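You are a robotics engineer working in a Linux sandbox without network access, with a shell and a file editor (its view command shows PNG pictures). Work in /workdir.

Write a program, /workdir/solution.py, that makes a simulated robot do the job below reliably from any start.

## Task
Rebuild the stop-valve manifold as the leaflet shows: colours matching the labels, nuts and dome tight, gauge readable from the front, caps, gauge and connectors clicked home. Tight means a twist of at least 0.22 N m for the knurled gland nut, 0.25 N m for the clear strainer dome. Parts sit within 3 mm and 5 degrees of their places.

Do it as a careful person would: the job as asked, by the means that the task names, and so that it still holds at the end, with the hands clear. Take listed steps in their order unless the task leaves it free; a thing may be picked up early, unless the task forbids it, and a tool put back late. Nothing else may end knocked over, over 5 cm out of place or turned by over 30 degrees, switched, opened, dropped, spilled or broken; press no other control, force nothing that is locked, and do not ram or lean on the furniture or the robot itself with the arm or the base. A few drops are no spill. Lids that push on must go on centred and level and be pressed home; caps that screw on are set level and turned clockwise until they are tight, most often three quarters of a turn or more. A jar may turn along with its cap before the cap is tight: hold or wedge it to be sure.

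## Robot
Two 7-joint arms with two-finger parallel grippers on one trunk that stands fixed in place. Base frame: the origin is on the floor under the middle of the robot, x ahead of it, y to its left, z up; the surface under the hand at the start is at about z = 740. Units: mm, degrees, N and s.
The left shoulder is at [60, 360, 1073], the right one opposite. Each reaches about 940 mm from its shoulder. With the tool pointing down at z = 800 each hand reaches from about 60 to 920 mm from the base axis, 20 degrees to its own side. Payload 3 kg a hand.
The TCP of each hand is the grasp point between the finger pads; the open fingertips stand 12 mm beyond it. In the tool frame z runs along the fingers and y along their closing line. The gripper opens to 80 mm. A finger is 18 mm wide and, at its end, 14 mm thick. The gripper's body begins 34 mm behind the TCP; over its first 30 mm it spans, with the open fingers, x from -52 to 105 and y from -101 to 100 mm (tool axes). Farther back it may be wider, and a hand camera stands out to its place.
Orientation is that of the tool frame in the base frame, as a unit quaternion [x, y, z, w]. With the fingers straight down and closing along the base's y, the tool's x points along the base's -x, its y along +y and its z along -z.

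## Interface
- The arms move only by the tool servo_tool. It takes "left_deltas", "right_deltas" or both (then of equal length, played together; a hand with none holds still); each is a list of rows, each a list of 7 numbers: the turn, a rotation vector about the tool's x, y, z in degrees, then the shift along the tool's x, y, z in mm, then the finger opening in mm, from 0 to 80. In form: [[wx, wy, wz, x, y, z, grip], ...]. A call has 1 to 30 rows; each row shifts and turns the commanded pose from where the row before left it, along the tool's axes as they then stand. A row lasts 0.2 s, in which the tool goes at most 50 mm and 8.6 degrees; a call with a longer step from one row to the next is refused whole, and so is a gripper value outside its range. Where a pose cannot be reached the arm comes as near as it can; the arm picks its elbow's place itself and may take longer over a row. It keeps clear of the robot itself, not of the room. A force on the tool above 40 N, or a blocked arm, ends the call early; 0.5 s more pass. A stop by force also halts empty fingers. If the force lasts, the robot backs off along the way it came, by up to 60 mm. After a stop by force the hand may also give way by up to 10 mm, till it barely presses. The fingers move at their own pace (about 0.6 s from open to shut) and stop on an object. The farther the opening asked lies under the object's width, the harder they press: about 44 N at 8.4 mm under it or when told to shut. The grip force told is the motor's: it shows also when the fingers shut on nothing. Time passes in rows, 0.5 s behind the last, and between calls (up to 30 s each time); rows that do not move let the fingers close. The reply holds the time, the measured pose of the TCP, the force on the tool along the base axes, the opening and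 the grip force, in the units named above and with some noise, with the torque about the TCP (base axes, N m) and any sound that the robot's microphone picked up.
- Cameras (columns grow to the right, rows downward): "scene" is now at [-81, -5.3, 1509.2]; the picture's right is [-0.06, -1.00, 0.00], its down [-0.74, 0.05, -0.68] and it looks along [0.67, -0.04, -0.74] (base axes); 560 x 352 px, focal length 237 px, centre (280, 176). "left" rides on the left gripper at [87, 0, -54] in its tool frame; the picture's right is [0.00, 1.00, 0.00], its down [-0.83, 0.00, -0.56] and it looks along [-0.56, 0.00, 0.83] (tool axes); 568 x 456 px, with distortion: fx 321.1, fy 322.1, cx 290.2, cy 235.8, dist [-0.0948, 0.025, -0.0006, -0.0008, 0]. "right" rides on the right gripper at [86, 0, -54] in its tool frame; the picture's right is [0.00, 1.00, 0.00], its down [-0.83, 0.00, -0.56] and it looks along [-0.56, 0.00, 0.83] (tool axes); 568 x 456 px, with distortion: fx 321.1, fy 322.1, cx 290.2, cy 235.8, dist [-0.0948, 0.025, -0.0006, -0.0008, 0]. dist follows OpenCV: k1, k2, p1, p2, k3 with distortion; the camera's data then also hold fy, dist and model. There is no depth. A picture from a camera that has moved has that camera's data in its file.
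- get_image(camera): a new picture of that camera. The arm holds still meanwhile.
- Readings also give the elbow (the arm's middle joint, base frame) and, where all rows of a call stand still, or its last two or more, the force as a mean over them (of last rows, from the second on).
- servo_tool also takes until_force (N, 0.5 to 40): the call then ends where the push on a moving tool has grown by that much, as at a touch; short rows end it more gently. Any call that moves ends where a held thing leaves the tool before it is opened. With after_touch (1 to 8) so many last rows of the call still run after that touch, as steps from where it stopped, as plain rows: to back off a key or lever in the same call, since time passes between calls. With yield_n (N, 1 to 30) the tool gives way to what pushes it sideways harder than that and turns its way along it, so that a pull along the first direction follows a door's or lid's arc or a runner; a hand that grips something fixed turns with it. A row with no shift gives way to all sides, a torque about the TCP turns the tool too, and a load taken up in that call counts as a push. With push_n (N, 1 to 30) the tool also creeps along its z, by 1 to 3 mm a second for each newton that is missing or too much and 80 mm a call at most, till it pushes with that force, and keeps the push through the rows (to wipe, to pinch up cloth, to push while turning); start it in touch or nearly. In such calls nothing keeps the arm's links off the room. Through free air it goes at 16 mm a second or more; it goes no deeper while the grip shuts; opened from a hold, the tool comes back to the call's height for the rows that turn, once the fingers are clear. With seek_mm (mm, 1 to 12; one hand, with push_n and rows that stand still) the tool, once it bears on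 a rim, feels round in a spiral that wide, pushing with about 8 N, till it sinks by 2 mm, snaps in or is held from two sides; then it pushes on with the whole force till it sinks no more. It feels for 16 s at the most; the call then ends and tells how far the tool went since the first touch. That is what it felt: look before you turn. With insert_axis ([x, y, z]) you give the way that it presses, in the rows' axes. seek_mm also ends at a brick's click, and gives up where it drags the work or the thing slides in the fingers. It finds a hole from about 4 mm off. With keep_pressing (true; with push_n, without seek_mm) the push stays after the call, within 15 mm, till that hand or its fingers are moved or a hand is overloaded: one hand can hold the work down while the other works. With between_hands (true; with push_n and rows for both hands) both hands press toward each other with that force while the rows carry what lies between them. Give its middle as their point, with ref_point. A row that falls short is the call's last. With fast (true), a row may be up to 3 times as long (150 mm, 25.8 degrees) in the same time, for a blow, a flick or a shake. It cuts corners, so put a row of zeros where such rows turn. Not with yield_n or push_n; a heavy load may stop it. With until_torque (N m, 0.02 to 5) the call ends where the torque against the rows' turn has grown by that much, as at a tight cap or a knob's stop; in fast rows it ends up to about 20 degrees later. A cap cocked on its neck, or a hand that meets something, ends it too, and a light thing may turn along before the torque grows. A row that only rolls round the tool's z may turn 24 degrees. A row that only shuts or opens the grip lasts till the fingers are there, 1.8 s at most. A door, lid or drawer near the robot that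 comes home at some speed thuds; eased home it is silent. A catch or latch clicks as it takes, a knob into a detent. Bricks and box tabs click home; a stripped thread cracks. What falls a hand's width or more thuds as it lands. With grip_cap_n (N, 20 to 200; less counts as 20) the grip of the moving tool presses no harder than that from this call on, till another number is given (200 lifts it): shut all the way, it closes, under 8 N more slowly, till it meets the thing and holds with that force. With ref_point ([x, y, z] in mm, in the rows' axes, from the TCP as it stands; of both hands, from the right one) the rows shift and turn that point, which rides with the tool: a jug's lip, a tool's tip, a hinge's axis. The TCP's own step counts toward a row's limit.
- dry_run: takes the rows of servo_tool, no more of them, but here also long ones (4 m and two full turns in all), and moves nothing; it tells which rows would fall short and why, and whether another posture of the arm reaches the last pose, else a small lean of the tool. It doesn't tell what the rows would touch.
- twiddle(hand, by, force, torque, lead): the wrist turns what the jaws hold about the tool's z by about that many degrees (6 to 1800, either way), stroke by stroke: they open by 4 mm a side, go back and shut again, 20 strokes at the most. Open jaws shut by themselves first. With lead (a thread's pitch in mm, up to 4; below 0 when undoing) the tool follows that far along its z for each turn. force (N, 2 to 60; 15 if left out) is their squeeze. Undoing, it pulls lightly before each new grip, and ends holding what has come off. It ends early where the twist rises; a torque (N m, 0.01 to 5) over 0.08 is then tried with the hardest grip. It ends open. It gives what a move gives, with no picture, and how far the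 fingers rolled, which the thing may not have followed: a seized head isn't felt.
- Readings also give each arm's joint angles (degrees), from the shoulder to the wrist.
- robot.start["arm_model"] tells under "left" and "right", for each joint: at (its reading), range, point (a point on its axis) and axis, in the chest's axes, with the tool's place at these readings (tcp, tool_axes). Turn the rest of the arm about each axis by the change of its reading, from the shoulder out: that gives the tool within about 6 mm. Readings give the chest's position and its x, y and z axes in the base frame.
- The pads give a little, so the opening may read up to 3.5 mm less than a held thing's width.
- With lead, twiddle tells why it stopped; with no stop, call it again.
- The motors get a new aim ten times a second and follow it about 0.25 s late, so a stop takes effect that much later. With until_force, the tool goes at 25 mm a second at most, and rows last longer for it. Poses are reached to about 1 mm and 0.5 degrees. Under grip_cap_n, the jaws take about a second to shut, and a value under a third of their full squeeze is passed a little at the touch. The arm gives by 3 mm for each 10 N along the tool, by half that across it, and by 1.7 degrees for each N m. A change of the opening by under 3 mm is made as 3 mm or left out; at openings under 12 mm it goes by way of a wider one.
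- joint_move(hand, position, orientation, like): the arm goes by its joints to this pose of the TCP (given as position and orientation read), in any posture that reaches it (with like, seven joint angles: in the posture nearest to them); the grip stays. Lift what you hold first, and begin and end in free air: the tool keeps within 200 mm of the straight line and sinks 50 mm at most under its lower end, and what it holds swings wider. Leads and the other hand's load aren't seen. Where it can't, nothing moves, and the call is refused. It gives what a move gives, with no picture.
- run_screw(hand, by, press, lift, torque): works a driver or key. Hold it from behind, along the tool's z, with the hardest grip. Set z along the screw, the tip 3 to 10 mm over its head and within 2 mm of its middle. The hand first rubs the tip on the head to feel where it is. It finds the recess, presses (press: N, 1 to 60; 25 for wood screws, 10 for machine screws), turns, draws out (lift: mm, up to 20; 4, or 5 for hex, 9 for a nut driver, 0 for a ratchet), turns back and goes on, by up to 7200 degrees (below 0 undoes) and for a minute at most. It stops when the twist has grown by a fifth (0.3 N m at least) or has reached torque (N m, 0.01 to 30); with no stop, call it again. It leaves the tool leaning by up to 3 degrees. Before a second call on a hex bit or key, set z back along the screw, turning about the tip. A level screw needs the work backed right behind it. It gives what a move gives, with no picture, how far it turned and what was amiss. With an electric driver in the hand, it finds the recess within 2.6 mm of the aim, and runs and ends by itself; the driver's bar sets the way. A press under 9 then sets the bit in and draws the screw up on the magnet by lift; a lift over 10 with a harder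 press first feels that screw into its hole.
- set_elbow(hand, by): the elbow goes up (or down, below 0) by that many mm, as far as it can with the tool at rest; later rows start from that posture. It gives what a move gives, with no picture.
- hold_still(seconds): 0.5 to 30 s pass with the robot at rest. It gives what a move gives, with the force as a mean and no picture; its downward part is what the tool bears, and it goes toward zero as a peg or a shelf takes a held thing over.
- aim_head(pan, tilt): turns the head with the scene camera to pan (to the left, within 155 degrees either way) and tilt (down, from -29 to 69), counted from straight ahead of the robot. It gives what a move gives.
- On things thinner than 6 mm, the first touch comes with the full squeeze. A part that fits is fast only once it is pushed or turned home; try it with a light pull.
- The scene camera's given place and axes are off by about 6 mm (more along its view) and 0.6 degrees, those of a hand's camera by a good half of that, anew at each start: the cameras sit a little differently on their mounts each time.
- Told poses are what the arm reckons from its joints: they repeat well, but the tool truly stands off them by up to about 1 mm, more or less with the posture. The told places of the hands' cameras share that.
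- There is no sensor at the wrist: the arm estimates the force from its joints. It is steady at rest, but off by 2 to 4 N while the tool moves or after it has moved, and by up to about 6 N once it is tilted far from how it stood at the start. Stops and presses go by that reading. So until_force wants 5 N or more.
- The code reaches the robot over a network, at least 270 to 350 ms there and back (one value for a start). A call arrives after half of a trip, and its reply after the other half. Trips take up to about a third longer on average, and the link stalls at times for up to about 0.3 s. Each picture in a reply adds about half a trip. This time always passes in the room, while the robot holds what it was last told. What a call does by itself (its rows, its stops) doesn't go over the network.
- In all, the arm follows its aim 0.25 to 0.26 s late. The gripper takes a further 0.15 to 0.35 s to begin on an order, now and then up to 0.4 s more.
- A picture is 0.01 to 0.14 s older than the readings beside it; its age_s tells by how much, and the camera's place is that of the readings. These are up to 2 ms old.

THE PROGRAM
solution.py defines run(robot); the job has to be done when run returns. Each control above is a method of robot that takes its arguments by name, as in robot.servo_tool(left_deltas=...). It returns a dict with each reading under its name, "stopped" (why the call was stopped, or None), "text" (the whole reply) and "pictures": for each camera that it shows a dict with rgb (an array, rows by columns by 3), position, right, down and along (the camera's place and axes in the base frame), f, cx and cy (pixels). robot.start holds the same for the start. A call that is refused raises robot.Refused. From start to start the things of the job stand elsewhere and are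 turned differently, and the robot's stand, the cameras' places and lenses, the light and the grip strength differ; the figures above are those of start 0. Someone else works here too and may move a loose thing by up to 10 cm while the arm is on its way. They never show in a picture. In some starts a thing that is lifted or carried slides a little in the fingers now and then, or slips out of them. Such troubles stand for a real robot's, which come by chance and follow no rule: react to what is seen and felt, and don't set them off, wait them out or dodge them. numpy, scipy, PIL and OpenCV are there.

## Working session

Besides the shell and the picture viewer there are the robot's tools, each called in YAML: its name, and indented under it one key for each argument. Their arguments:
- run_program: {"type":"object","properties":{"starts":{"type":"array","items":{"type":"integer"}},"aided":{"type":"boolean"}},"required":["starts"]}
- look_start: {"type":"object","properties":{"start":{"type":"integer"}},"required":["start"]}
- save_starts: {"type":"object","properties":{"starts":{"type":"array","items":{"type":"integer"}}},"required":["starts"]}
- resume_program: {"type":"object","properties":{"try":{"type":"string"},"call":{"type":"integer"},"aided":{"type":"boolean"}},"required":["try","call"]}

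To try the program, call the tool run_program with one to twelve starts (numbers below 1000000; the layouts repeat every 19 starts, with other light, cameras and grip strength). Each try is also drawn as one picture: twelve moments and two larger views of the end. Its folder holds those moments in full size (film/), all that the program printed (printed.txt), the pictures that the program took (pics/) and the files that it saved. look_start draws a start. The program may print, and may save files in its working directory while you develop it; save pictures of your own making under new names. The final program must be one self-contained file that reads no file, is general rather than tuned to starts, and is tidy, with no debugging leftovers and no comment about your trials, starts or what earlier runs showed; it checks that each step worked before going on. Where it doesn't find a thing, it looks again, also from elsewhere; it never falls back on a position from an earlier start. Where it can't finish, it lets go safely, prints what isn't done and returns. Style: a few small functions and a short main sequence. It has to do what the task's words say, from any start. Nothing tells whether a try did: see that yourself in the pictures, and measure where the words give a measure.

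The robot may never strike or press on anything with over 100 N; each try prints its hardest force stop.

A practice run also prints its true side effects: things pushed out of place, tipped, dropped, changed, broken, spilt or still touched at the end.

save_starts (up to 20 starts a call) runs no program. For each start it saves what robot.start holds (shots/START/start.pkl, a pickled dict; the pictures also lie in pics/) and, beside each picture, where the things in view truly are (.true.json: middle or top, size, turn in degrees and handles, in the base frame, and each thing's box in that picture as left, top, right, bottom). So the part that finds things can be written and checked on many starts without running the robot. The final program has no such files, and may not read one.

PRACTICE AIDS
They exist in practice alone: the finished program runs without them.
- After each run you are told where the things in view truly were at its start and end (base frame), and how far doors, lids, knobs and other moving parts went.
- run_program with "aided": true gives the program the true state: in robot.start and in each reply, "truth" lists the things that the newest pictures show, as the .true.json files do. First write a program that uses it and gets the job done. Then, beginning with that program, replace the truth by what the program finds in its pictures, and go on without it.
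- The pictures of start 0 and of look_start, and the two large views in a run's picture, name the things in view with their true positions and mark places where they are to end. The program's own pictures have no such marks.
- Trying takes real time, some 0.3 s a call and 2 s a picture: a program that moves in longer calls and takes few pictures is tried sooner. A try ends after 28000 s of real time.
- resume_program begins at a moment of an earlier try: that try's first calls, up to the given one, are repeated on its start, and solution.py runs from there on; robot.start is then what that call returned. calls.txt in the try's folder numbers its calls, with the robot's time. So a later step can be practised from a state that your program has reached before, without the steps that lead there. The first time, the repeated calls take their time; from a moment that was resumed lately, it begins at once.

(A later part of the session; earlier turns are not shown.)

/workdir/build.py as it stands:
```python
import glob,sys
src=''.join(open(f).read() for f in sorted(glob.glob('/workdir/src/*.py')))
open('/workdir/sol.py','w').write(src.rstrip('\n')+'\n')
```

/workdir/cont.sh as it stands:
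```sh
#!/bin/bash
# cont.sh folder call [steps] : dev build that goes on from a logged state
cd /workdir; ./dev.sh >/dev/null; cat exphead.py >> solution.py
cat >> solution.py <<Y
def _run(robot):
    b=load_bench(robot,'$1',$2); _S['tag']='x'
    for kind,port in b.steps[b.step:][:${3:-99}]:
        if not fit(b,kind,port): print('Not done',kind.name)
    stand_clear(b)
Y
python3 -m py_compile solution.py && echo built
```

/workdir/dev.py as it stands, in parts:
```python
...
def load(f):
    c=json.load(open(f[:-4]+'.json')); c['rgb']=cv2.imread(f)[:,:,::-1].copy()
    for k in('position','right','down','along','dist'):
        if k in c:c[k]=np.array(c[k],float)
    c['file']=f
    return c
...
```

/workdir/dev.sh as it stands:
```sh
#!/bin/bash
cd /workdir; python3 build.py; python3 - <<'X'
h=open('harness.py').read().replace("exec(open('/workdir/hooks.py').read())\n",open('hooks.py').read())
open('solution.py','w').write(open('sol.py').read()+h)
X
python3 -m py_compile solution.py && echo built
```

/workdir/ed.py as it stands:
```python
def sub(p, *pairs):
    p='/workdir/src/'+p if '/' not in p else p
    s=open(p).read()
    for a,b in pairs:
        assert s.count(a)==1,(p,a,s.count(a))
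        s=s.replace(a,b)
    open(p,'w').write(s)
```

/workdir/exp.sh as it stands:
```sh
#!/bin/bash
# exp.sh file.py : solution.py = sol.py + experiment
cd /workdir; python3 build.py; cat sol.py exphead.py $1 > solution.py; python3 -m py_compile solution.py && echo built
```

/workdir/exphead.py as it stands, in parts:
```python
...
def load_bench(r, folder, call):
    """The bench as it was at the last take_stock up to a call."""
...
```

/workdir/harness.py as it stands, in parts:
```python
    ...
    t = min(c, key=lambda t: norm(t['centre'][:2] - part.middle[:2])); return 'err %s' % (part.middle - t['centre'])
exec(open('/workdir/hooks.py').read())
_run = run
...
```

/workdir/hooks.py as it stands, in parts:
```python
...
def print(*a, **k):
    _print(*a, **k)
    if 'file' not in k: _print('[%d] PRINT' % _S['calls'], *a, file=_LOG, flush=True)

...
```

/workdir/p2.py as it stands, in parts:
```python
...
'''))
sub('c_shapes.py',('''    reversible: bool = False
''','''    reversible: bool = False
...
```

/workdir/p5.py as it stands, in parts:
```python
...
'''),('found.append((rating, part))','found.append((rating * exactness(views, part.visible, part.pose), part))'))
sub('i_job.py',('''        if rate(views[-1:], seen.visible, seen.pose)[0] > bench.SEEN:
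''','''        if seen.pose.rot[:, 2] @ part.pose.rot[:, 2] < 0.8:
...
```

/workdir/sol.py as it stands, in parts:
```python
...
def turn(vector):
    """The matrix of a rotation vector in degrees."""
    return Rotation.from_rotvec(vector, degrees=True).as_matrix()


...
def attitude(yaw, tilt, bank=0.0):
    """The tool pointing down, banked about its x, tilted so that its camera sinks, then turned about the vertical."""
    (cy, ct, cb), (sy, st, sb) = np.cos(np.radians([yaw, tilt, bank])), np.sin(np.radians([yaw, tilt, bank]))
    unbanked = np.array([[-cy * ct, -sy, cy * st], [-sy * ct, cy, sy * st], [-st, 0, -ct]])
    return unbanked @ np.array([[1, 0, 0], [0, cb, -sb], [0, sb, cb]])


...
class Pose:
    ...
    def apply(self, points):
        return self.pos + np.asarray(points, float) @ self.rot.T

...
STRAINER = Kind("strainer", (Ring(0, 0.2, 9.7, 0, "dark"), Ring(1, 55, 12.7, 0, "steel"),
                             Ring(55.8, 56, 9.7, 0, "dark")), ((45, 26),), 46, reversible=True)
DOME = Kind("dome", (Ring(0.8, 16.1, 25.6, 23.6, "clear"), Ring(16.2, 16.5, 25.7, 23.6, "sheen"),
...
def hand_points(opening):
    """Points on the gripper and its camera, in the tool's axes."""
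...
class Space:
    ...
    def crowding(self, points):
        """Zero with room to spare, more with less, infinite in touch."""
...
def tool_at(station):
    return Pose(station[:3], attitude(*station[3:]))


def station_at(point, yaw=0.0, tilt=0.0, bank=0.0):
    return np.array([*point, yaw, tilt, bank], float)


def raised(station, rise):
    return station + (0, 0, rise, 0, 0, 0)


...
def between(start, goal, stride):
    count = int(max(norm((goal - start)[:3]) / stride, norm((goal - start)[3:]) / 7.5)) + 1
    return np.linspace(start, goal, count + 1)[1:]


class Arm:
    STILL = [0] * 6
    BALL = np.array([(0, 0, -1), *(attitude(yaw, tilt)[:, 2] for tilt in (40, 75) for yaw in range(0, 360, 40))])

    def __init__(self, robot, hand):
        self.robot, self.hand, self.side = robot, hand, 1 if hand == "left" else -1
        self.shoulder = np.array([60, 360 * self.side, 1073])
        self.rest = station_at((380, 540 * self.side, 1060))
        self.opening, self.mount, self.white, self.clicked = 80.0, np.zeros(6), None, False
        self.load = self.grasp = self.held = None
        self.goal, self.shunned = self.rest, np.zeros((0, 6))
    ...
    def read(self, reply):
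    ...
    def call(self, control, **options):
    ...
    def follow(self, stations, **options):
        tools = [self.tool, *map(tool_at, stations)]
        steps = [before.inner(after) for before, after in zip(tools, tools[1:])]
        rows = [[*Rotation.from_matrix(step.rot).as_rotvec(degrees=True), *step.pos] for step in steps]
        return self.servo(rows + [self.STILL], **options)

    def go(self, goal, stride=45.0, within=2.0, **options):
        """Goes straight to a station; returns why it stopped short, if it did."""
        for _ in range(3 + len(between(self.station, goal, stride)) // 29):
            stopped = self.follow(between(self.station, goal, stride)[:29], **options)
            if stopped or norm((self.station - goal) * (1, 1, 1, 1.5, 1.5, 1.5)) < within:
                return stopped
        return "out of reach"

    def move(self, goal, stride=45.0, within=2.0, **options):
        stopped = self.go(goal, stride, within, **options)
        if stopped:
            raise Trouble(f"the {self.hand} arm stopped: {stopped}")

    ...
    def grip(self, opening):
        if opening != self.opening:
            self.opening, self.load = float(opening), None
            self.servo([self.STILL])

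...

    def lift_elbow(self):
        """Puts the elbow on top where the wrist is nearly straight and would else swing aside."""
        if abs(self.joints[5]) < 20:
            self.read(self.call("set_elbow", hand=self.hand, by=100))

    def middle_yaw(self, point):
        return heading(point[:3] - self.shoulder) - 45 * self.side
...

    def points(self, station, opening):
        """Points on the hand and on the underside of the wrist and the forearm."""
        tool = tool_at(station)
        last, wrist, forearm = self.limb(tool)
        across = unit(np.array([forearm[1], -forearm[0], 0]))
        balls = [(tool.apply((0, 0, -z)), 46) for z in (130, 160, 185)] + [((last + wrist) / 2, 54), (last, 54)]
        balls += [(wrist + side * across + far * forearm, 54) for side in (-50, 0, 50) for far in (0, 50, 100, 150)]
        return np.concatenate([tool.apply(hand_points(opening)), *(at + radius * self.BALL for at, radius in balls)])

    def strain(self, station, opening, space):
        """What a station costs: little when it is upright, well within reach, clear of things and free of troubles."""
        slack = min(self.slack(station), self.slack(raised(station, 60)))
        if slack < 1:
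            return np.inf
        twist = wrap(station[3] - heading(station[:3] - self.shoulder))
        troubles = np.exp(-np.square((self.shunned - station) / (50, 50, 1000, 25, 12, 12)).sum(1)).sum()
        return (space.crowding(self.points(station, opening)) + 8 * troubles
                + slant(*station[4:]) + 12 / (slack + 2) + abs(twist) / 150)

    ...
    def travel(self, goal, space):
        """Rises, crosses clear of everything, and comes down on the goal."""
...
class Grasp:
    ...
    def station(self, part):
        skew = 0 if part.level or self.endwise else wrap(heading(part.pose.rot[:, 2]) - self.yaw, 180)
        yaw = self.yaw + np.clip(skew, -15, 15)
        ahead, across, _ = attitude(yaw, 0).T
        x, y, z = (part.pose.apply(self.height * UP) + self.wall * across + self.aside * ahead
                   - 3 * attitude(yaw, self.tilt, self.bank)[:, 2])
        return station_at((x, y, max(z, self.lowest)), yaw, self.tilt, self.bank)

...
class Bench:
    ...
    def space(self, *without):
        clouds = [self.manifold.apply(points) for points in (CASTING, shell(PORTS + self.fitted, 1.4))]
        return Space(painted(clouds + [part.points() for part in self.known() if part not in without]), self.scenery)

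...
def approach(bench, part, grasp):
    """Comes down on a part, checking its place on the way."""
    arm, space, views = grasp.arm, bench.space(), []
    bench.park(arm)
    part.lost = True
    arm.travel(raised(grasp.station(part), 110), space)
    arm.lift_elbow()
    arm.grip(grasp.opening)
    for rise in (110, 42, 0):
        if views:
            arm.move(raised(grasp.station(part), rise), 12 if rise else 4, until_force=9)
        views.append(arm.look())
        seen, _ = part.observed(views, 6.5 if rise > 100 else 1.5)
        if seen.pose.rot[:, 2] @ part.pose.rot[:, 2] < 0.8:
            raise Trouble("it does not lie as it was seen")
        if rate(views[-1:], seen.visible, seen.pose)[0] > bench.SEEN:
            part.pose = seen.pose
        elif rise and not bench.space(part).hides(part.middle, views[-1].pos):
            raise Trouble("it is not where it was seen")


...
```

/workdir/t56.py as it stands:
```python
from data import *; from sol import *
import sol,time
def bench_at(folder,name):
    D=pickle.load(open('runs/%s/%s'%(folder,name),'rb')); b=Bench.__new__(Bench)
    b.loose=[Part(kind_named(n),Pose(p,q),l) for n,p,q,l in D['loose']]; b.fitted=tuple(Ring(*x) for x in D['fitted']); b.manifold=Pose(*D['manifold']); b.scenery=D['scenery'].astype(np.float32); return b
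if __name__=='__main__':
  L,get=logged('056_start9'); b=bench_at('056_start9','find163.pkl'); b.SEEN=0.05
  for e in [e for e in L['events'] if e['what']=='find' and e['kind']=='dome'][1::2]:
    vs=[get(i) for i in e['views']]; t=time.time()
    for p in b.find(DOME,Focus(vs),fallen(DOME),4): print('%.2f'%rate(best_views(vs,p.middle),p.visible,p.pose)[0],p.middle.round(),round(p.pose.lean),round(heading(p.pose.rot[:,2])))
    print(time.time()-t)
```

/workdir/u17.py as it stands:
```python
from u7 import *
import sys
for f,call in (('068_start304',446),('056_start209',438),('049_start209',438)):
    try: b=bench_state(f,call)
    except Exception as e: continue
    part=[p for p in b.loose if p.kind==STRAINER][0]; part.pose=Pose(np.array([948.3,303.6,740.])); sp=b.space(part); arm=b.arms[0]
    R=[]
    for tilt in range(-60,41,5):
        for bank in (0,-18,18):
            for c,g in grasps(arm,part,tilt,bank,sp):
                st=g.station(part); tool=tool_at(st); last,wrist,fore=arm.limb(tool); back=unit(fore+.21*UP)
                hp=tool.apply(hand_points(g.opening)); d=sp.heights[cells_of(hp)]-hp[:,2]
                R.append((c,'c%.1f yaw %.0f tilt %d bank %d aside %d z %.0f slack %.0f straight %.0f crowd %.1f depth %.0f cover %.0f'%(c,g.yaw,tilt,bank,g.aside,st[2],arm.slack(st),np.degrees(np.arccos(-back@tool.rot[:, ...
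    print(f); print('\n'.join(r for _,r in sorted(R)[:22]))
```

```bash
cd /workdir; cat > u18.py <<'X'
from u7 import *
import glob,json
s=pickle.load(open('shots/0/start.pkl','rb')); m=s['arm_model']['left']
def fk(j):
    P=np.array(m['point'],float); A=np.array(m['axis'],float); tcp=np.array(m['tcp'],float); ax=np.array(m['tool_axes'],float)
    for i in range(7):
        R=turn(A[i]*(j[i]-m['at'][i])); o=P[i].copy()
        P[i+1:]=o+(P[i+1:]-o)@R.T; A[i+1:]=A[i+1:]@R.T; tcp=o+R@(tcp-o); ax=ax@R.T
    return P+(0,0,1073),A,tcp+(0,0,1073),ax
for f in glob.glob('shots/0/**/*.true.json',recursive=True):
    d=json.load(open(f)); d=d if isinstance(d,list) else d.get('things',d)
    for t in d:
        if 'marker' in t['name']: print({k:t[k] for k in t if k!='box'})
for n,j in (('A contact',[-10.8, 87.2, 27.9, 37.4, -87.6, 8.3, -120.5]),('B free',[-12.0, 84.9, 28.2, 40.9, -88.5, 8.9, -119.6]),('C free',[-2.3, 87.3, 4.8, 37.2, -54.6, 1.0, -130.4]),('D free',[-4.3, 84.6, 11.5, 41.3, -52.7, 6.6, -138.1])):
    P,A,tcp,ax=fk(j); print(n,'tcp',tcp.round(),'wrist',P[5].round(),'J6 axis',A[5].round(2),'J5 axis',A[4].round(2),'tip+',(P[5]+125*A[5]).round(),'tip-',(P[5]-125*A[5]).round())
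X
python3 u18.py
```

```text
A contact tcp [947. 297. 805.] wrist [751. 373. 885.] J6 axis [0.49 0.51 0.71] J5 axis [-0.86  0.13  0.5 ] tip+ [812. 436. 974.] tip- [690. 309. 796.]
B free tcp [945. 299. 809.] wrist [751. 376. 893.] J6 axis [0.5  0.5  0.71] J5 axis [-0.85  0.14  0.51] tip+ [813. 437. 982.] tip- [688. 314. 805.]
C free tcp [945. 299. 785.] wrist [743. 367. 857.] J6 axis [0.44 0.65 0.62] J5 axis [-0.83  0.02  0.56] tip+ [798. 448. 934.] tip- [688. 285. 779.]
D free tcp [944. 299. 785.] wrist [743. 357. 868.] J6 axis [0.42 0.75 0.51] J5 axis [-0.82  0.07  0.57] tip+ [796. 450. 932.] tip- [690. 263. 804.]
```

```bash
cd /workdir; cp sol.py /tmp/sol_before.py; python3 - <<'X'
from ed import sub
sub('f_arm.py',('''    def lift_elbow(self):
        """Puts the elbow on top where the wrist is nearly straight and would else swing aside."""
        if abs(self.joints[5]) < 20:
            self.read(self.call("set_elbow", hand=self.hand, by=100))

''',''),
('''    BALL = np.array([(0, 0, -1), *(attitude(yaw, tilt)[:, 2] for tilt in (40, 75) for yaw in range(0, 360, 40))])''',
'''    BALL = np.array([attitude(yaw, tilt)[:, 2] for tilt in (12, 32, 52, 75) for yaw in range(tilt, 360 + tilt, 30)])'''),
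('''    def points(self, station, opening):
        """Points on the hand and on the underside of the wrist and the forearm."""
        tool = tool_at(station)''','''    def clouds(self, station, opening):
        """Points on the hand, and points on the underside of the wrist and the forearm."""
        tool = tool_at(station)'''),
('''        return np.concatenate([tool.apply(hand_points(opening)), *(at + radius * self.BALL for at, radius in balls)])
''','''        return tool.apply(hand_points(opening)), np.concatenate([at + radius * self.BALL for at, radius in balls])

    def points(self, station, opening):
        return np.concatenate(self.clouds(station, opening))
'''),
('''        return (space.crowding(self.points(station, opening)) + 8 * troubles''','''        return (sum(map(space.crowding, self.clouds(station, opening))) + 8 * troubles'''))
sub('i_job.py',('''    arm.lift_elbow()
''',''))
sub('c_shapes.py',('((45, 26),), 46, reversible=True)','((45, 26), (52, 26)), 46, reversible=True)'))
s=open('hooks.py').read().split('\n'); open('hooks.py','w').write('\n'.join(l for l in s if 'lift_elbow' not in l))
X
python3 build.py; sed -i "s/(('068_start304',446),('056_start209',438),('049_start209',438))/(('068_start304',446),('059_start209',438))/; s/'c%.1f yaw/'h%d '%g.height+'c%.1f yaw/; s/crowd %.1f depth/crowd %s depth/; s/sp.crowding(arm.points(st,g.opening))/[round(float(sp.crowding(x)),1) for x in arm.clouds(st,g.opening)]/; s/\[:22\]/[:12]/" u17.py; python3 u17.py; head -5 t56.py
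```

```text
068_start304
h52 c17.1 yaw -180 tilt -50 bank 0 aside -5 z 794 slack 10 straight 3 crowd [7.0, 0.5] depth -1 cover 10
h52 c18.3 yaw -180 tilt -45 bank 0 aside -5 z 794 slack 16 straight 9 crowd [9.5, 0.0] depth 1 cover 10
h52 c20.0 yaw -195 tilt -50 bank 18 aside -5 z 794 slack 11 straight 9 crowd [4.0, 0.5] depth -7 cover 10
h52 c21.8 yaw -195 tilt -45 bank 18 aside -5 z 794 slack 17 straight 12 crowd [7.0, 0.0] depth -3 cover 10
h45 c21.8 yaw -195 tilt -50 bank 18 aside -5 z 787 slack 12 straight 9 crowd [7.0, 0.5] depth -0 cover 14
h52 c22.1 yaw -180 tilt -55 bank 0 aside -5 z 794 slack 4 straight 5 crowd [4.0, 7.0] depth -6 cover 10
h52 c22.3 yaw -180 tilt -50 bank 0 aside 0 z 794 slack 11 straight 4 crowd [14.1, 0.5] depth 6 cover 13
h45 c23.1 yaw -180 tilt -50 bank 0 aside -5 z 787 slack 10 straight 3 crowd [14.1, 0.5] depth 6 cover 14
h52 c24.2 yaw -195 tilt -40 bank 18 aside -5 z 794 slack 14 straight 17 crowd [9.7, 0.0] depth 2 cover 10
h45 c24.2 yaw -180 tilt -45 bank 0 aside -5 z 787 slack 15 straight 9 crowd [16.5, 0.0] depth 8 cover 14
h52 c24.2 yaw -180 tilt -40 bank 0 aside -5 z 794 slack 14 straight 16 crowd [15.7, 0.0] depth 8 cover 10
h45 c24.8 yaw -15 tilt 35 bank -18 aside 0 z 803 slack 6 straight 26 crowd [13.2, 0.0] depth 5 cover 5
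059_start209
h52 c15.8 yaw -180 tilt -45 bank 0 aside -5 z 794 slack 16 straight 9 crowd [7.0, 0.0] depth -3 cover 10
h52 c17.1 yaw -180 tilt -50 bank 0 aside -5 z 794 slack 10 straight 3 crowd [7.0, 0.5] depth -5 cover 10
h52 c17.8 yaw -180 tilt -50 bank 0 aside 0 z 794 slack 11 straight 4 crowd [9.6, 0.5] depth 2 cover 13
h45 c19.6 yaw -180 tilt -50 bank 0 aside -5 z 787 slack 10 straight 3 crowd [9.6, 1.5] depth 2 cover 14
h45 c19.7 yaw -180 tilt -45 bank 0 aside -5 z 787 slack 15 straight 9 crowd [12.0, 0.0] depth 4 cover 14
h52 c19.7 yaw -180 tilt -40 bank 0 aside -5 z 794 slack 14 straight 16 crowd [11.2, 0.0] depth 3 cover 10
h52 c20.0 yaw -195 tilt -50 bank 18 aside -5 z 794 slack 11 straight 9 crowd [4.0, 0.5] depth -6 cover 10
h52 c21.8 yaw -195 tilt -45 bank 18 aside -5 z 794 slack 17 straight 12 crowd [7.0, 0.0] depth -2 cover 10
h52 c22.7 yaw -180 tilt -45 bank 0 aside 0 z 794 slack 12 straight 10 crowd [15.5, 0.0] depth 7 cover 14
h45 c23.7 yaw -180 tilt -50 bank 0 aside 0 z 787 slack 11 straight 4 crowd [16.6, 0.5] depth 9 cover 20
h45 c24.4 yaw -195 tilt -50 bank 18 aside -5 z 787 slack 12 straight 9 crowd [8.6, 1.5] depth 1 cover 14
h52 c24.5 yaw -180 tilt -55 bank 0 aside 0 z 794 slack 6 straight 4 crowd [7.0, 8.5] depth -0 cover 12
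from data import *; from sol import *
import sol,time
def bench_at(folder,name):
    D=pickle.load(open('runs/%s/%s'%(folder,name),'rb')); b=Bench.__new__(Bench)
    b.loose=[Part(kind_named(n),Pose(p,q),l) for n,p,q,l in D['loose']]; b.fitted=tuple(Ring(*x) for x in D['fitted']); b.manifold=Pose(*D['manifold']); b.scenery=D['scenery'].astype(np.float32); return b
```

```bash
cd /workdir; cat > e15.py <<'X'
def run(robot):
    r = R(robot); b = load_bench(r, '068_start304', 446); L, Rr = b.arms
    r.quiet = True
    part = [p for p in b.loose if p.kind == STRAINER][0]; part.pose = Pose(np.array([947.9, 303.6, 740.])); sp = b.space()
    for tilt, yaw, bank in ((-50, -180, 0), (-45, -180, 0), (-40, -180, 0), (-45, -195, 18)):
        g = Grasp(L, yaw, tilt, bank, 52, 26, 0, -5); st = g.station(part)
        L.travel(raised(st, 110), sp); L.grip(37); L.move(raised(st, 42), 12, until_force=9)
        print(tilt, yaw, bank, st.round(1), L.joints)
        for rise in (24, 12, 6, 0, -6, -12):
            s = L.follow(between(L.station, raised(st, rise), 4), until_force=6)
            print('  ', rise, (L.station - raised(st, rise)).round(1), r.last['left_force'], L.joints[2], L.joints[4], (s or '')[:70])
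            if s: break
        L.go(raised(st, 110), 20); L.travel(station_at((700, 168, 900), -15), sp)
X
./exp.sh e15.py
```

```text
built
```

resume_program:
  try: "068_start304"
  call: 446

```text
start 304: the program ran to its end; ended at 1025 s after 45 calls; force stops 0; side effects: none; picture: runs/072_start304/film.png
truly, at the start (base frame, mm): red valve cartridge middle [514.0, -95.0, 767.0], turned -82.0 degrees; black handwheel middle [500.0, -278.0, 746.0], turned 137.0 degrees; blue valve cartridge middle [854.0, 127.0, 767.0], turned -119.0 degrees; black handwheel middle [665.0, -189.0, 746.0], turned -126.0 degrees; green valve cartridge middle [468.0, -3.0, 767.0], turned 99.0 degrees; black handwheel middle [460.0, -71.0, 746.0], turned -93.0 degrees; orange sealing ring middle [818.0, -240.0, 744.0], turned 17.0 degrees; gauze strainer middle [949.0, 304.0, 768.0], turned -41.0 degrees; knurled gland nut middle [514.0, 197.0, 747.0], turned -106.0 degrees; red index cap middle [574.0, 63.0, 747.0], turned -85.0 degrees; white hose connector middle [798.0, 48.0, 771.0], turned -90.0 degrees; knurled gland nut middle [574.0, 289.0, 747.0], turned -91.0 degrees; blue index cap middle [576.0, -41.0, 747.0], turned -85.0 degrees; white hose connector middle [798.0, -2.0, 771.0], turned -90.0 degrees; knurled gland nut middle [633.0, 290.0, 747.0], turned -81.0 degrees; green index cap middle [511.0, 74.0, 747.0], turned -108.0 degrees
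truly, at the end (base frame, mm): red valve cartridge middle [700.0, 38.0, 813.0], turned -67.0 degrees; black handwheel middle [700.0, -28.0, 826.0], turned 180.0 degrees; black handwheel middle [700.0, -94.0, 826.0], turned -136.0 degrees; green valve cartridge middle [700.0, -94.0, 813.0], turned 86.0 degrees; black handwheel middle [700.0, 38.0, 826.0], turned -90.0 degrees; orange sealing ring middle [701.0, 169.0, 790.0], turned 63.0 degrees; gauze strainer middle [949.0, 304.0, 768.0], turned -41.0 degrees; knurled gland nut middle [700.0, 38.0, 803.0], turned -139.0 degrees; red index cap middle [700.0, 38.0, 839.0], turned -115.0 degrees; white hose connector middle [798.0, 48.0, 771.0], turned -90.0 degrees; knurled gland nut middle [699.0, -94.0, 803.0], turned -140.0 degrees; white hose connector middle [798.0, -2.0, 771.0], turned -90.0 degrees; green index cap middle [700.0, -94.0, 839.0], turned -123.0 degrees; white hose connector middle [798.0, -52.0, 771.0], turned -90.0 degrees; clear strainer dome middle [795.0, 285.0, 767.0], turned -46.0 degrees; pressure gauge middle [798.0, -117.0, 768.0], turned -90.0 degrees
-50 -180 0 [ 940.6  303.6  793.9 -180.   -50.     0. ] [-16.1, 78.0, 32.2, 51.3, -83.6, 13.8, -126.4]
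   24 [ 0.1  0.2 -0.4 -0.1 -0.1  0.2] [-1.0, -0.6, 0.0] 31.8 -83.1 
   12 [ 0.1  0.2 -0.2 -0.2 -0.1  0.1] [-0.9, 0.6, -0.1] 31.7 -82.7 
   6 [-0.5  0.1  0.7  0.3 -0.1  0.1] [-1.4, -0.4, 0.4] 31.1 -82.9 
   0 [-0.1 -0.5 -0.3  0.1  0.5 -0.2] [-1.5, -0.4, -0.6] 32.4 -81.3 
   -6 [ 0.5  0.4  0.4 -0.2 -0.1  0.1] [-1.6, -1.5, -0.3] 32.1 -81.4 
   -12 [ 0.3 -0.5 -0.7 -0.2 -0.1  0.1] [-1.0, -0.4, 0.1] 32.2 -80.9 
-45 -180 0 [ 940.8  303.6  794.1 -180.   -45.     0. ] [-17.3, 78.2, 37.0, 52.0, -76.8, 20.1, -136.3]
   24 [ 0.8 -0.3 -0.   0.3 -0.1 -0.4] [-0.2, -0.2, -0.6] 36.9 -76.0 
   12 [-0.4  0.3 -0.2 -0.3  0.1  0.4] [-1.1, 0.8, -0.4] 36.2 -76.2 
   6 [ 0.5  0.  -0.3  0.3 -0.  -0.4] [-1.1, 0.2, 0.7] 36.6 -75.5 
   0 [-0.6  0.1  0.1 -0.1  0.1  0.3] [-0.4, -1.3, -0.4] 36.0 -75.7 
   -6 [ 0.2  0.4  0.3  0.3 -0.  -0.4] [-1.8, -0.1, 0.2] 36.4 -75.0 
   -12 [ 0.3 -0.6 -0.6 -0.2 -0.2  0.2] [-0.6, 0.2, -0.4] 36.2 -74.9 
-40 -180 0 [ 941.   303.6  794.3 -180.   -40.     0. ] [-17.4, 79.0, 40.6, 50.6, -70.7, 26.1, -144.4]
   24 [-0.1  0.3  0.1 -0.   0.3 -0.2] [-1.1, -0.4, 0.3] 40.5 -69.9 
   12 [-0.2 -0.7  0.6  0.4 -0.2 -0.2] [-1.0, 0.2, -0.4] 39.4 -70.4 
   6 [-0.2  0.7  0.  -0.1 -0.1 -0.1] [-0.9, 0.3, -0.7] 39.7 -69.9 
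   0 [ 0.2  0.  -0.3 -0.1  0.3  0.1] [-0.6, 0.4, -1.0] 39.8 -69.3 
   -6 [-0.1 -0.1 -0.2 -0.1  0.3  0.1] [-1.2, 0.1, 0.6] 39.8 -69.1 
   -12 [-0.3  0.   0.5  0.3 -0.2  0.3] [-0.8, -0.1, 0.2] 39.0 -69.5 
-45 -195 18 [ 940.9  304.5  794.  -195.   -45.    18. ] [-19.3, 80.7, 45.7, 51.1, -99.1, 28.5, -133.5]
   24 [-0.6 -0.  -0.5 -0.2 -0.1 -0. ] [-0.7, -0.9, 0.3] 44.6 -99.5 
   12 [ 0.  -0.1  0.3  0.4  0.  -0. ] [-0.8, -1.4, -0.6] 44.2 -99.4 
   6 [ 0.9  0.3 -0.1 -0.2 -0.1 -0. ] [0.4, -0.4, 0.0] 44.3 -99.0 
   0 [-0.6 -0.3 -0.  -0.2 -0.1 -0. ] [0.4, 0.2, -0.1] 43.9 -99.2 
   -6 [-0.1  0.1  0.2  0.4  0.  -0. ] [-0.9, 0.3, -0.3] 43.6 -99.2 
   -12 [ 0.1  0.1  1.  -0.  -0.1 -0.6] [-1.5, -0.2, 2.4] 44.1 -98.4
```

```bash
cd /workdir; ./cont.sh 068_start304 446 1
```

```text
built
```

resume_program:
  try: "068_start304"
  call: 446

```text
start 304: the program ran to its end; ended at 1056 s after 60 calls; force stops 0; side effects: none; picture: runs/073_start304/film.png
truly, at the start (base frame, mm): red valve cartridge middle [514.0, -95.0, 767.0], turned -82.0 degrees; black handwheel middle [500.0, -278.0, 746.0], turned 137.0 degrees; blue valve cartridge middle [854.0, 127.0, 767.0], turned -119.0 degrees; black handwheel middle [665.0, -189.0, 746.0], turned -126.0 degrees; green valve cartridge middle [468.0, -3.0, 767.0], turned 99.0 degrees; black handwheel middle [460.0, -71.0, 746.0], turned -93.0 degrees; orange sealing ring middle [818.0, -240.0, 744.0], turned 17.0 degrees; gauze strainer middle [949.0, 304.0, 768.0], turned -41.0 degrees; knurled gland nut middle [514.0, 197.0, 747.0], turned -106.0 degrees; red index cap middle [574.0, 63.0, 747.0], turned -85.0 degrees; white hose connector middle [798.0, 48.0, 771.0], turned -90.0 degrees;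 knurled gland nut middle [574.0, 289.0, 747.0], turned -91.0 degrees; blue index cap middle [576.0, -41.0, 747.0], turned -85.0 degrees; white hose connector middle [798.0, -2.0, 771.0], turned -90.0 degrees; knurled gland nut middle [633.0, 290.0, 747.0], turned -81.0 degrees; green index cap middle [511.0, 74.0, 747.0], turned -108.0 degrees
truly, at the end (base frame, mm): black handwheel middle [700.0, -28.0, 826.0], turned 180.0 degrees; blue valve cartridge middle [700.0, -28.0, 813.0], turned -134.0 degrees; black handwheel middle [700.0, -94.0, 826.0], turned -136.0 degrees; green valve cartridge middle [700.0, -94.0, 813.0], turned 86.0 degrees; black handwheel middle [700.0, 38.0, 826.0], turned -90.0 degrees; orange sealing ring middle [701.0, 169.0, 790.0], turned 63.0 degrees; gauze strainer middle [701.0, 168.0, 814.0], turned 29.0 degrees; knurled gland nut middle [700.0, 38.0, 803.0], turned -139.0 degrees; red index cap middle [700.0, 38.0, 839.0], turned -115.0 degrees; white hose connector middle [798.0, 48.0, 771.0], turned -90.0 degrees; knurled gland nut middle [699.0, -94.0, 803.0], turned -140.0 degrees; white hose connector middle [798.0, -2.0, 771.0], turned -90.0 degrees; knurled gland nut middle [700.0, -28.0, 803.0], turned -90.0 degrees; green index cap middle [700.0, -94.0, 839.0], turned -123.0 degrees; white hose connector middle [798.0, -52.0, 771.0], turned -90.0 degrees; clear strainer dome middle [795.0, 285.0, 767.0], turned -46.0 degrees
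strainer: it slipped out of the fingers
calls 60 clock 1055.3 real 74
```

```bash
cd /workdir; cut -c1-200 runs/073_start304/log.txt; ./dev.sh
```

```text
[0] PLAN strainer (0, 130) [949.56 303.1  738.41] lean 0 left yaw -180 tilt -50 h 52 c29 STAGE t=0 cpu 1s J3 [40, 12]
[3]   seen #0 [947.58 303.43 738.41] lean 0 spin 0 rate 0.60 last 0.60 
[5]   seen #1 [947.8  303.45 738.99] lean 0 spin 0 rate 0.63 last 0.55 
[7]   seen #2 [947.86 303.45 737.98] lean 0 spin 0 rate 0.62 last 0.51 
[8]   held [-37.96   0.    40.21] [50.05  0.  ] gap 24.4 J [-14, 86, 32, 43, -81, 12, -131]
[11]     servo_tool {} [495.1 126.5 864.2] F [ 0.8  1.8 -0.8] gap 0.0 stopped in row 22 (left hand): the held thing left the tool; the commanded pose is now the measured one
[11] PRINT strainer: it slipped out of the fingers
[11] SEARCH strainer [509.42 118.35 841.96]
[23]    cands 0.36 [566. 109. 754.] L91; 0.16 [683.  44. 814.] L5; 0.13 [629. 195. 756.] L79; 0.13 [566. 114. 754.] L91; 0.11 [566.  88. 744.] L73;
[23] FOUND [565.51 108.8  754.43] lean 91  #7
[23]    truth []
[23] PLAN strainer (0, 130) [592.28 100.62 754.98] lean 91 right yaw 163 tilt -55 h 45 c16 STAGE t=962 cpu 3s J3 [39, 12]
[27]   seen #8 [593.13 101.32 755.59] lean 92 spin -16 rate 0.48 last 0.48 
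[29]   seen #9 [592.62 101.56 754.88] lean 87 spin 163 rate 0.35 last 0.32 
[31]   seen #10 [592.6  101.36 754.36] lean 87 spin 163 rate 0.33 last 0.35 
[32]   held [22.28 -0.21 40.78] [-32.31   0.26] gap 24.8 J [25, 58, 35, 97, -105, 71, -43]
[36]     servo_tool {'until_force': 6} [492.2 108.6 787.8] F [-1.2  0.8  2.5] gap 24.8 stopped in row 17 (right hand): TOUCH
[38]   SET DOWN [490.9  111.41 768.  ] lean 0 lost False [492.3  107.9  842.5  120.34  32.46   0.13]
[38] PLAN strainer (0, 130) [490.9  111.41 740.  ] lean 0 left yaw -30 tilt 0 h 45 c1  t=1006 cpu 0s J3 [24, 66]
[40]   untwist [-147.7, 54.8, 126.8, 148.1, -42.2, 76.7, 6.4] [-30.0, -31.5, 0.6, 151.0, 0.4, 60.7, -29.6]
[43]   seen #11 [488.6 112.2 740. ] lean 0 spin 120 rate 0.49 last 0.49 
[45]   seen #12 [488.66 112.17 739.38] lean 0 spin 120 rate 0.56 last 0.57 
[47]   seen #13 [488.25 112.42 740.02] lean 0 spin 120 rate 0.57 last 0.53 
[48]   held [ 1.06  0.   47.78] [-0.25  0.  ] gap 24.8 J [-16, 33, 40, 134, -47, 28, 33]
[53]   inhand #15 r 0.65 
[53]   port [699.75 167.68 740.07] moved [ 0.26 -0.31 -0.26] yaw -0.03 rate 0.52
[56]     servo_tool {'until_force': 6} [701.1 167.7 833.2] F [-0.5  0.2 -0.1] gap 24.8 stopped in row 21 (left hand): TOUCH
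[56]   sink 6 short -0.7 side [0.52 0.24] yaw -15 tilt 0.3
[59]   port [699.89 168.19 740.07] moved [0.14 0.51 0.  ] yaw -0.04 rate 0.47
[59]   INSPECT #16 strainer rise 0.5 rate 0.55 clicked [False, False]  
[60] PRINT calls 60 clock 1055.3 real 74
built
```

```bash
cd /workdir; python3 - <<'X'
from ed import sub
sub('c_shapes.py',('((45, 26), (52, 26)), 46, reversible=True)','((45, 26),), 46, reversible=True)'))
X
python3 build.py; sed -i 's/\[:12\]/[:7]/' u17.py; python3 u17.py; ./cont.sh 068_start304 446 1
```

```text
068_start304
h45 c21.8 yaw -195 tilt -50 bank 18 aside -5 z 787 slack 12 straight 9 crowd [7.0, 0.5] depth -0 cover 14
h45 c23.1 yaw -180 tilt -50 bank 0 aside -5 z 787 slack 10 straight 3 crowd [14.1, 0.5] depth 6 cover 14
h45 c24.2 yaw -180 tilt -45 bank 0 aside -5 z 787 slack 15 straight 9 crowd [16.5, 0.0] depth 8 cover 14
h45 c24.8 yaw -15 tilt 35 bank -18 aside 0 z 803 slack 6 straight 26 crowd [13.2, 0.0] depth 5 cover 5
h45 c25.7 yaw -195 tilt -45 bank 18 aside -5 z 787 slack 15 straight 12 crowd [12.1, 0.0] depth 4 cover 14
h45 c28.2 yaw -180 tilt -50 bank 0 aside 0 z 787 slack 11 straight 4 crowd [21.1, 0.5] depth 13 cover 20
h45 c29.7 yaw -15 tilt 30 bank -18 aside 5 z 797 slack 3 straight 33 crowd [16.3, 0.0] depth 8 cover 8
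059_start209
h45 c19.6 yaw -180 tilt -50 bank 0 aside -5 z 787 slack 10 straight 3 crowd [9.6, 1.5] depth 2 cover 14
h45 c19.7 yaw -180 tilt -45 bank 0 aside -5 z 787 slack 15 straight 9 crowd [12.0, 0.0] depth 4 cover 14
h45 c23.7 yaw -180 tilt -50 bank 0 aside 0 z 787 slack 11 straight 4 crowd [16.6, 0.5] depth 9 cover 20
h45 c24.4 yaw -195 tilt -50 bank 18 aside -5 z 787 slack 12 straight 9 crowd [8.6, 1.5] depth 1 cover 14
h45 c25.7 yaw -180 tilt -40 bank 0 aside -5 z 787 slack 12 straight 16 crowd [18.2, 0.0] depth 10 cover 13
h45 c25.8 yaw -15 tilt 35 bank -18 aside 0 z 803 slack 6 straight 26 crowd [14.2, 0.0] depth 6 cover 5
h45 c26.4 yaw -0 tilt 35 bank 0 aside 0 z 801 slack 5 straight 27 crowd [20.7, 0.0] depth 13 cover 6
built
```

resume_program:
  try: "068_start304"
  call: 446

```text
start 304: the program ran to its end; ended at 1082 s after 74 calls; force stops 0; side effects: none; picture: runs/074_start304/film.png
truly, at the start (base frame, mm): red valve cartridge middle [514.0, -95.0, 767.0], turned -82.0 degrees; black handwheel middle [500.0, -278.0, 746.0], turned 137.0 degrees; blue valve cartridge middle [854.0, 127.0, 767.0], turned -119.0 degrees; black handwheel middle [665.0, -189.0, 746.0], turned -126.0 degrees; green valve cartridge middle [468.0, -3.0, 767.0], turned 99.0 degrees; black handwheel middle [460.0, -71.0, 746.0], turned -93.0 degrees; orange sealing ring middle [818.0, -240.0, 744.0], turned 17.0 degrees; gauze strainer middle [949.0, 304.0, 768.0], turned -41.0 degrees; knurled gland nut middle [514.0, 197.0, 747.0], turned -106.0 degrees; red index cap middle [574.0, 63.0, 747.0], turned -85.0 degrees; white hose connector middle [798.0, 48.0, 771.0], turned -90.0 degrees; knurled gland nut middle [574.0, 289.0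, 747.0], turned -91.0 degrees; blue index cap middle [576.0, -41.0, 747.0], turned -85.0 degrees; white hose connector middle [798.0, -2.0, 771.0], turned -90.0 degrees; knurled gland nut middle [633.0, 290.0, 747.0], turned -81.0 degrees; green index cap middle [511.0, 74.0, 747.0], turned -108.0 degrees
truly, at the end (base frame, mm): red valve cartridge middle [700.0, 38.0, 813.0], turned -67.0 degrees; black handwheel middle [700.0, -28.0, 826.0], turned 180.0 degrees; black handwheel middle [700.0, -94.0, 826.0], turned -136.0 degrees; green valve cartridge middle [700.0, -94.0, 813.0], turned 86.0 degrees; black handwheel middle [700.0, 38.0, 826.0], turned -90.0 degrees; orange sealing ring middle [701.0, 169.0, 790.0], turned 63.0 degrees; gauze strainer middle [700.0, 168.0, 814.0], turned -42.0 degrees; knurled gland nut middle [700.0, 38.0, 803.0], turned -139.0 degrees; red index cap middle [700.0, 38.0, 839.0], turned -115.0 degrees; white hose connector middle [798.0, 48.0, 771.0], turned -90.0 degrees; knurled gland nut middle [699.0, -94.0, 803.0], turned -140.0 degrees; blue index cap middle [700.0, -28.0, 839.0], turned -53.0 degrees; white hose connector middle [798.0, -2.0, 771.0], turned -90.0 degrees; knurled gland nut middle [700.0, -28.0, 803.0], turned -90.0 degrees; green index cap middle [700.0, -94.0, 839.0], turned -123.0 degrees; white hose connector middle [798.0, -52.0, 771.0], turned -90.0 degrees
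strainer: it slipped out of the fingers
calls 74 clock 1081.5 real 81
```

```bash
cd /workdir; cut -c1-200 runs/074_start304/log.txt; ./dev.sh
```

```text
[0] PLAN strainer (0, 130) [949.56 303.1  738.41] lean 0 left yaw -180 tilt -50 h 45 c35 STAGE t=0 cpu 1s J3 [40, 12]
[3]   seen #0 [947.59 303.42 738.41] lean 0 spin 0 rate 0.60 last 0.60 
[5]   seen #1 [947.89 303.51 738.99] lean 0 spin 0 rate 0.64 last 0.58 
[7]   seen #2 [948.15 303.42 739.54] lean 0 spin 0 rate 0.63 last 0.51 
[8]   held [-30.56   0.    35.97] [49.8  0. ] gap 24.8 J [-13, 87, 32, 42, -81, 13, -130]
[14]     servo_tool {'until_force': 6} [498.2 126.  787.5] F [2.3 0.9 0.6] gap 24.4 stopped in row 16 (left hand): TOUCH
[16]   SET DOWN [491.59 129.7  768.  ] lean 0 lost False [497.8  126.   842.8  -30.39 -49.58   0.24]
[16] PLAN strainer (0, 130) [491.59 129.7  740.  ] lean 0 left yaw -30 tilt 0 h 45 c1  t=945 cpu 0s J3 [33, 12]
[19]   seen #3 [489.24 130.68 740.  ] lean 0 spin 150 rate 0.47 last 0.47 
[21]   seen #4 [489.4  130.52 739.41] lean 0 spin 150 rate 0.55 last 0.56 
[23]   seen #5 [489.23 130.61 739.65] lean 0 spin 150 rate 0.56 last 0.53 
[24]   held [-0.18  0.   47.45] [0.11 0.  ] gap 24.8 J [-6, 27, 29, 137, -34, 23, 23]
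[26]     servo_tool {} [549.  141.5 882.9] F [-1.1 -0.3 -1.5] gap 0.0 stopped in row 3 (left hand): the held thing left the tool; the commanded pose is now the measured one
[26] PRINT strainer: it slipped out of the fingers
[26] SEARCH strainer [549.07 141.41 863.45]
[37]    cands 0.52 [490. 105. 754.] L91; 0.18 [632. 199. 749.] L73; 0.15 [657.  42. 757.] L80; 0.11 [655. -20. 773.] L88; 0.10 [700. 168. 813.] L7;
[37] FOUND [489.68 104.8  754.2 ] lean 91  #10
[37]    truth []
[37] PLAN strainer (0, 130) [472.19  82.95 754.72] lean 91 left yaw 51 tilt -55 h 45 c17 STAGE t=982 cpu 8s J3 [62, 12]
[41]   seen #11 [473.48  82.97 755.25] lean 92 spin -135 rate 0.44 last 0.44 
[43]   seen #12 [473.12  83.14 755.96] lean 93 spin -134 rate 0.50 last 0.49 
[45]   seen #13 [472.8   83.47 755.43] lean 92 spin -137 rate 0.41 last 0.37 
[46]   held [23.33 -0.03 40.82] [-36.78   0.04] gap 25.2 J [-122, -57, 131, 112, 82, 97, 14]
[50]     servo_tool {'until_force': 6} [494.   35.4 787.7] F [0.7 1.1 0.6] gap 25.2 stopped in row 15 (left hand): TOUCH
[52]   SET DOWN [491.2   30.48 768.  ] lean 0 lost False [ 493.7    36.2   843.1  -119.6    37.03    0.38]
[52] PLAN strainer (0, 130) [491.2   30.48 740.  ] lean 0 left yaw -30 tilt 0 h 45 c1  t=1032 cpu 0s J3 [135, 12]
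[54]   untwist [-147.2, 55.2, 126.7, 148.0, -42.8, 77.0, 7.1] [-30.1, -31.6, 0.7, 151.3, 0.4, 60.3, -29.7]
[57]   seen #14 [488.96  28.45 740.  ] lean 0 spin -120 rate 0.50 last 0.50 
[59]   seen #15 [489.17  28.33 739.49] lean 0 spin -120 rate 0.57 last 0.57 
[61]   seen #16 [489.15  28.31 739.46] lean 0 spin -120 rate 0.58 last 0.54 
[62]   held [-0.36  0.   48.44] [ 0.14 -0.  ] gap 25.6 J [10, 32, 26, 126, -29, 28, 28]
[67]   inhand #18 r 0.66 
[67]   port [699.88 169.11 740.49] moved [0.38 1.11 0.16] yaw 0.15 rate 0.48
[70]     servo_tool {'until_force': 6} [699.9 168.8 833.8] F [-0.1  0.4  0.5] gap 25.6 stopped in row 23 (left hand): TOUCH
[70]   sink 6 short -1.1 side [ 0.08 -0.54] yaw -75 tilt 0.1
[73]   port [699.53 168.98 740.49] moved [-0.34 -0.13  0.  ] yaw 0.14 rate 0.40
[73]   INSPECT #19 strainer rise -0.5 rate 0.55 clicked [False, False]  
[74] PRINT calls 74 clock 1081.5 real 81
built
```

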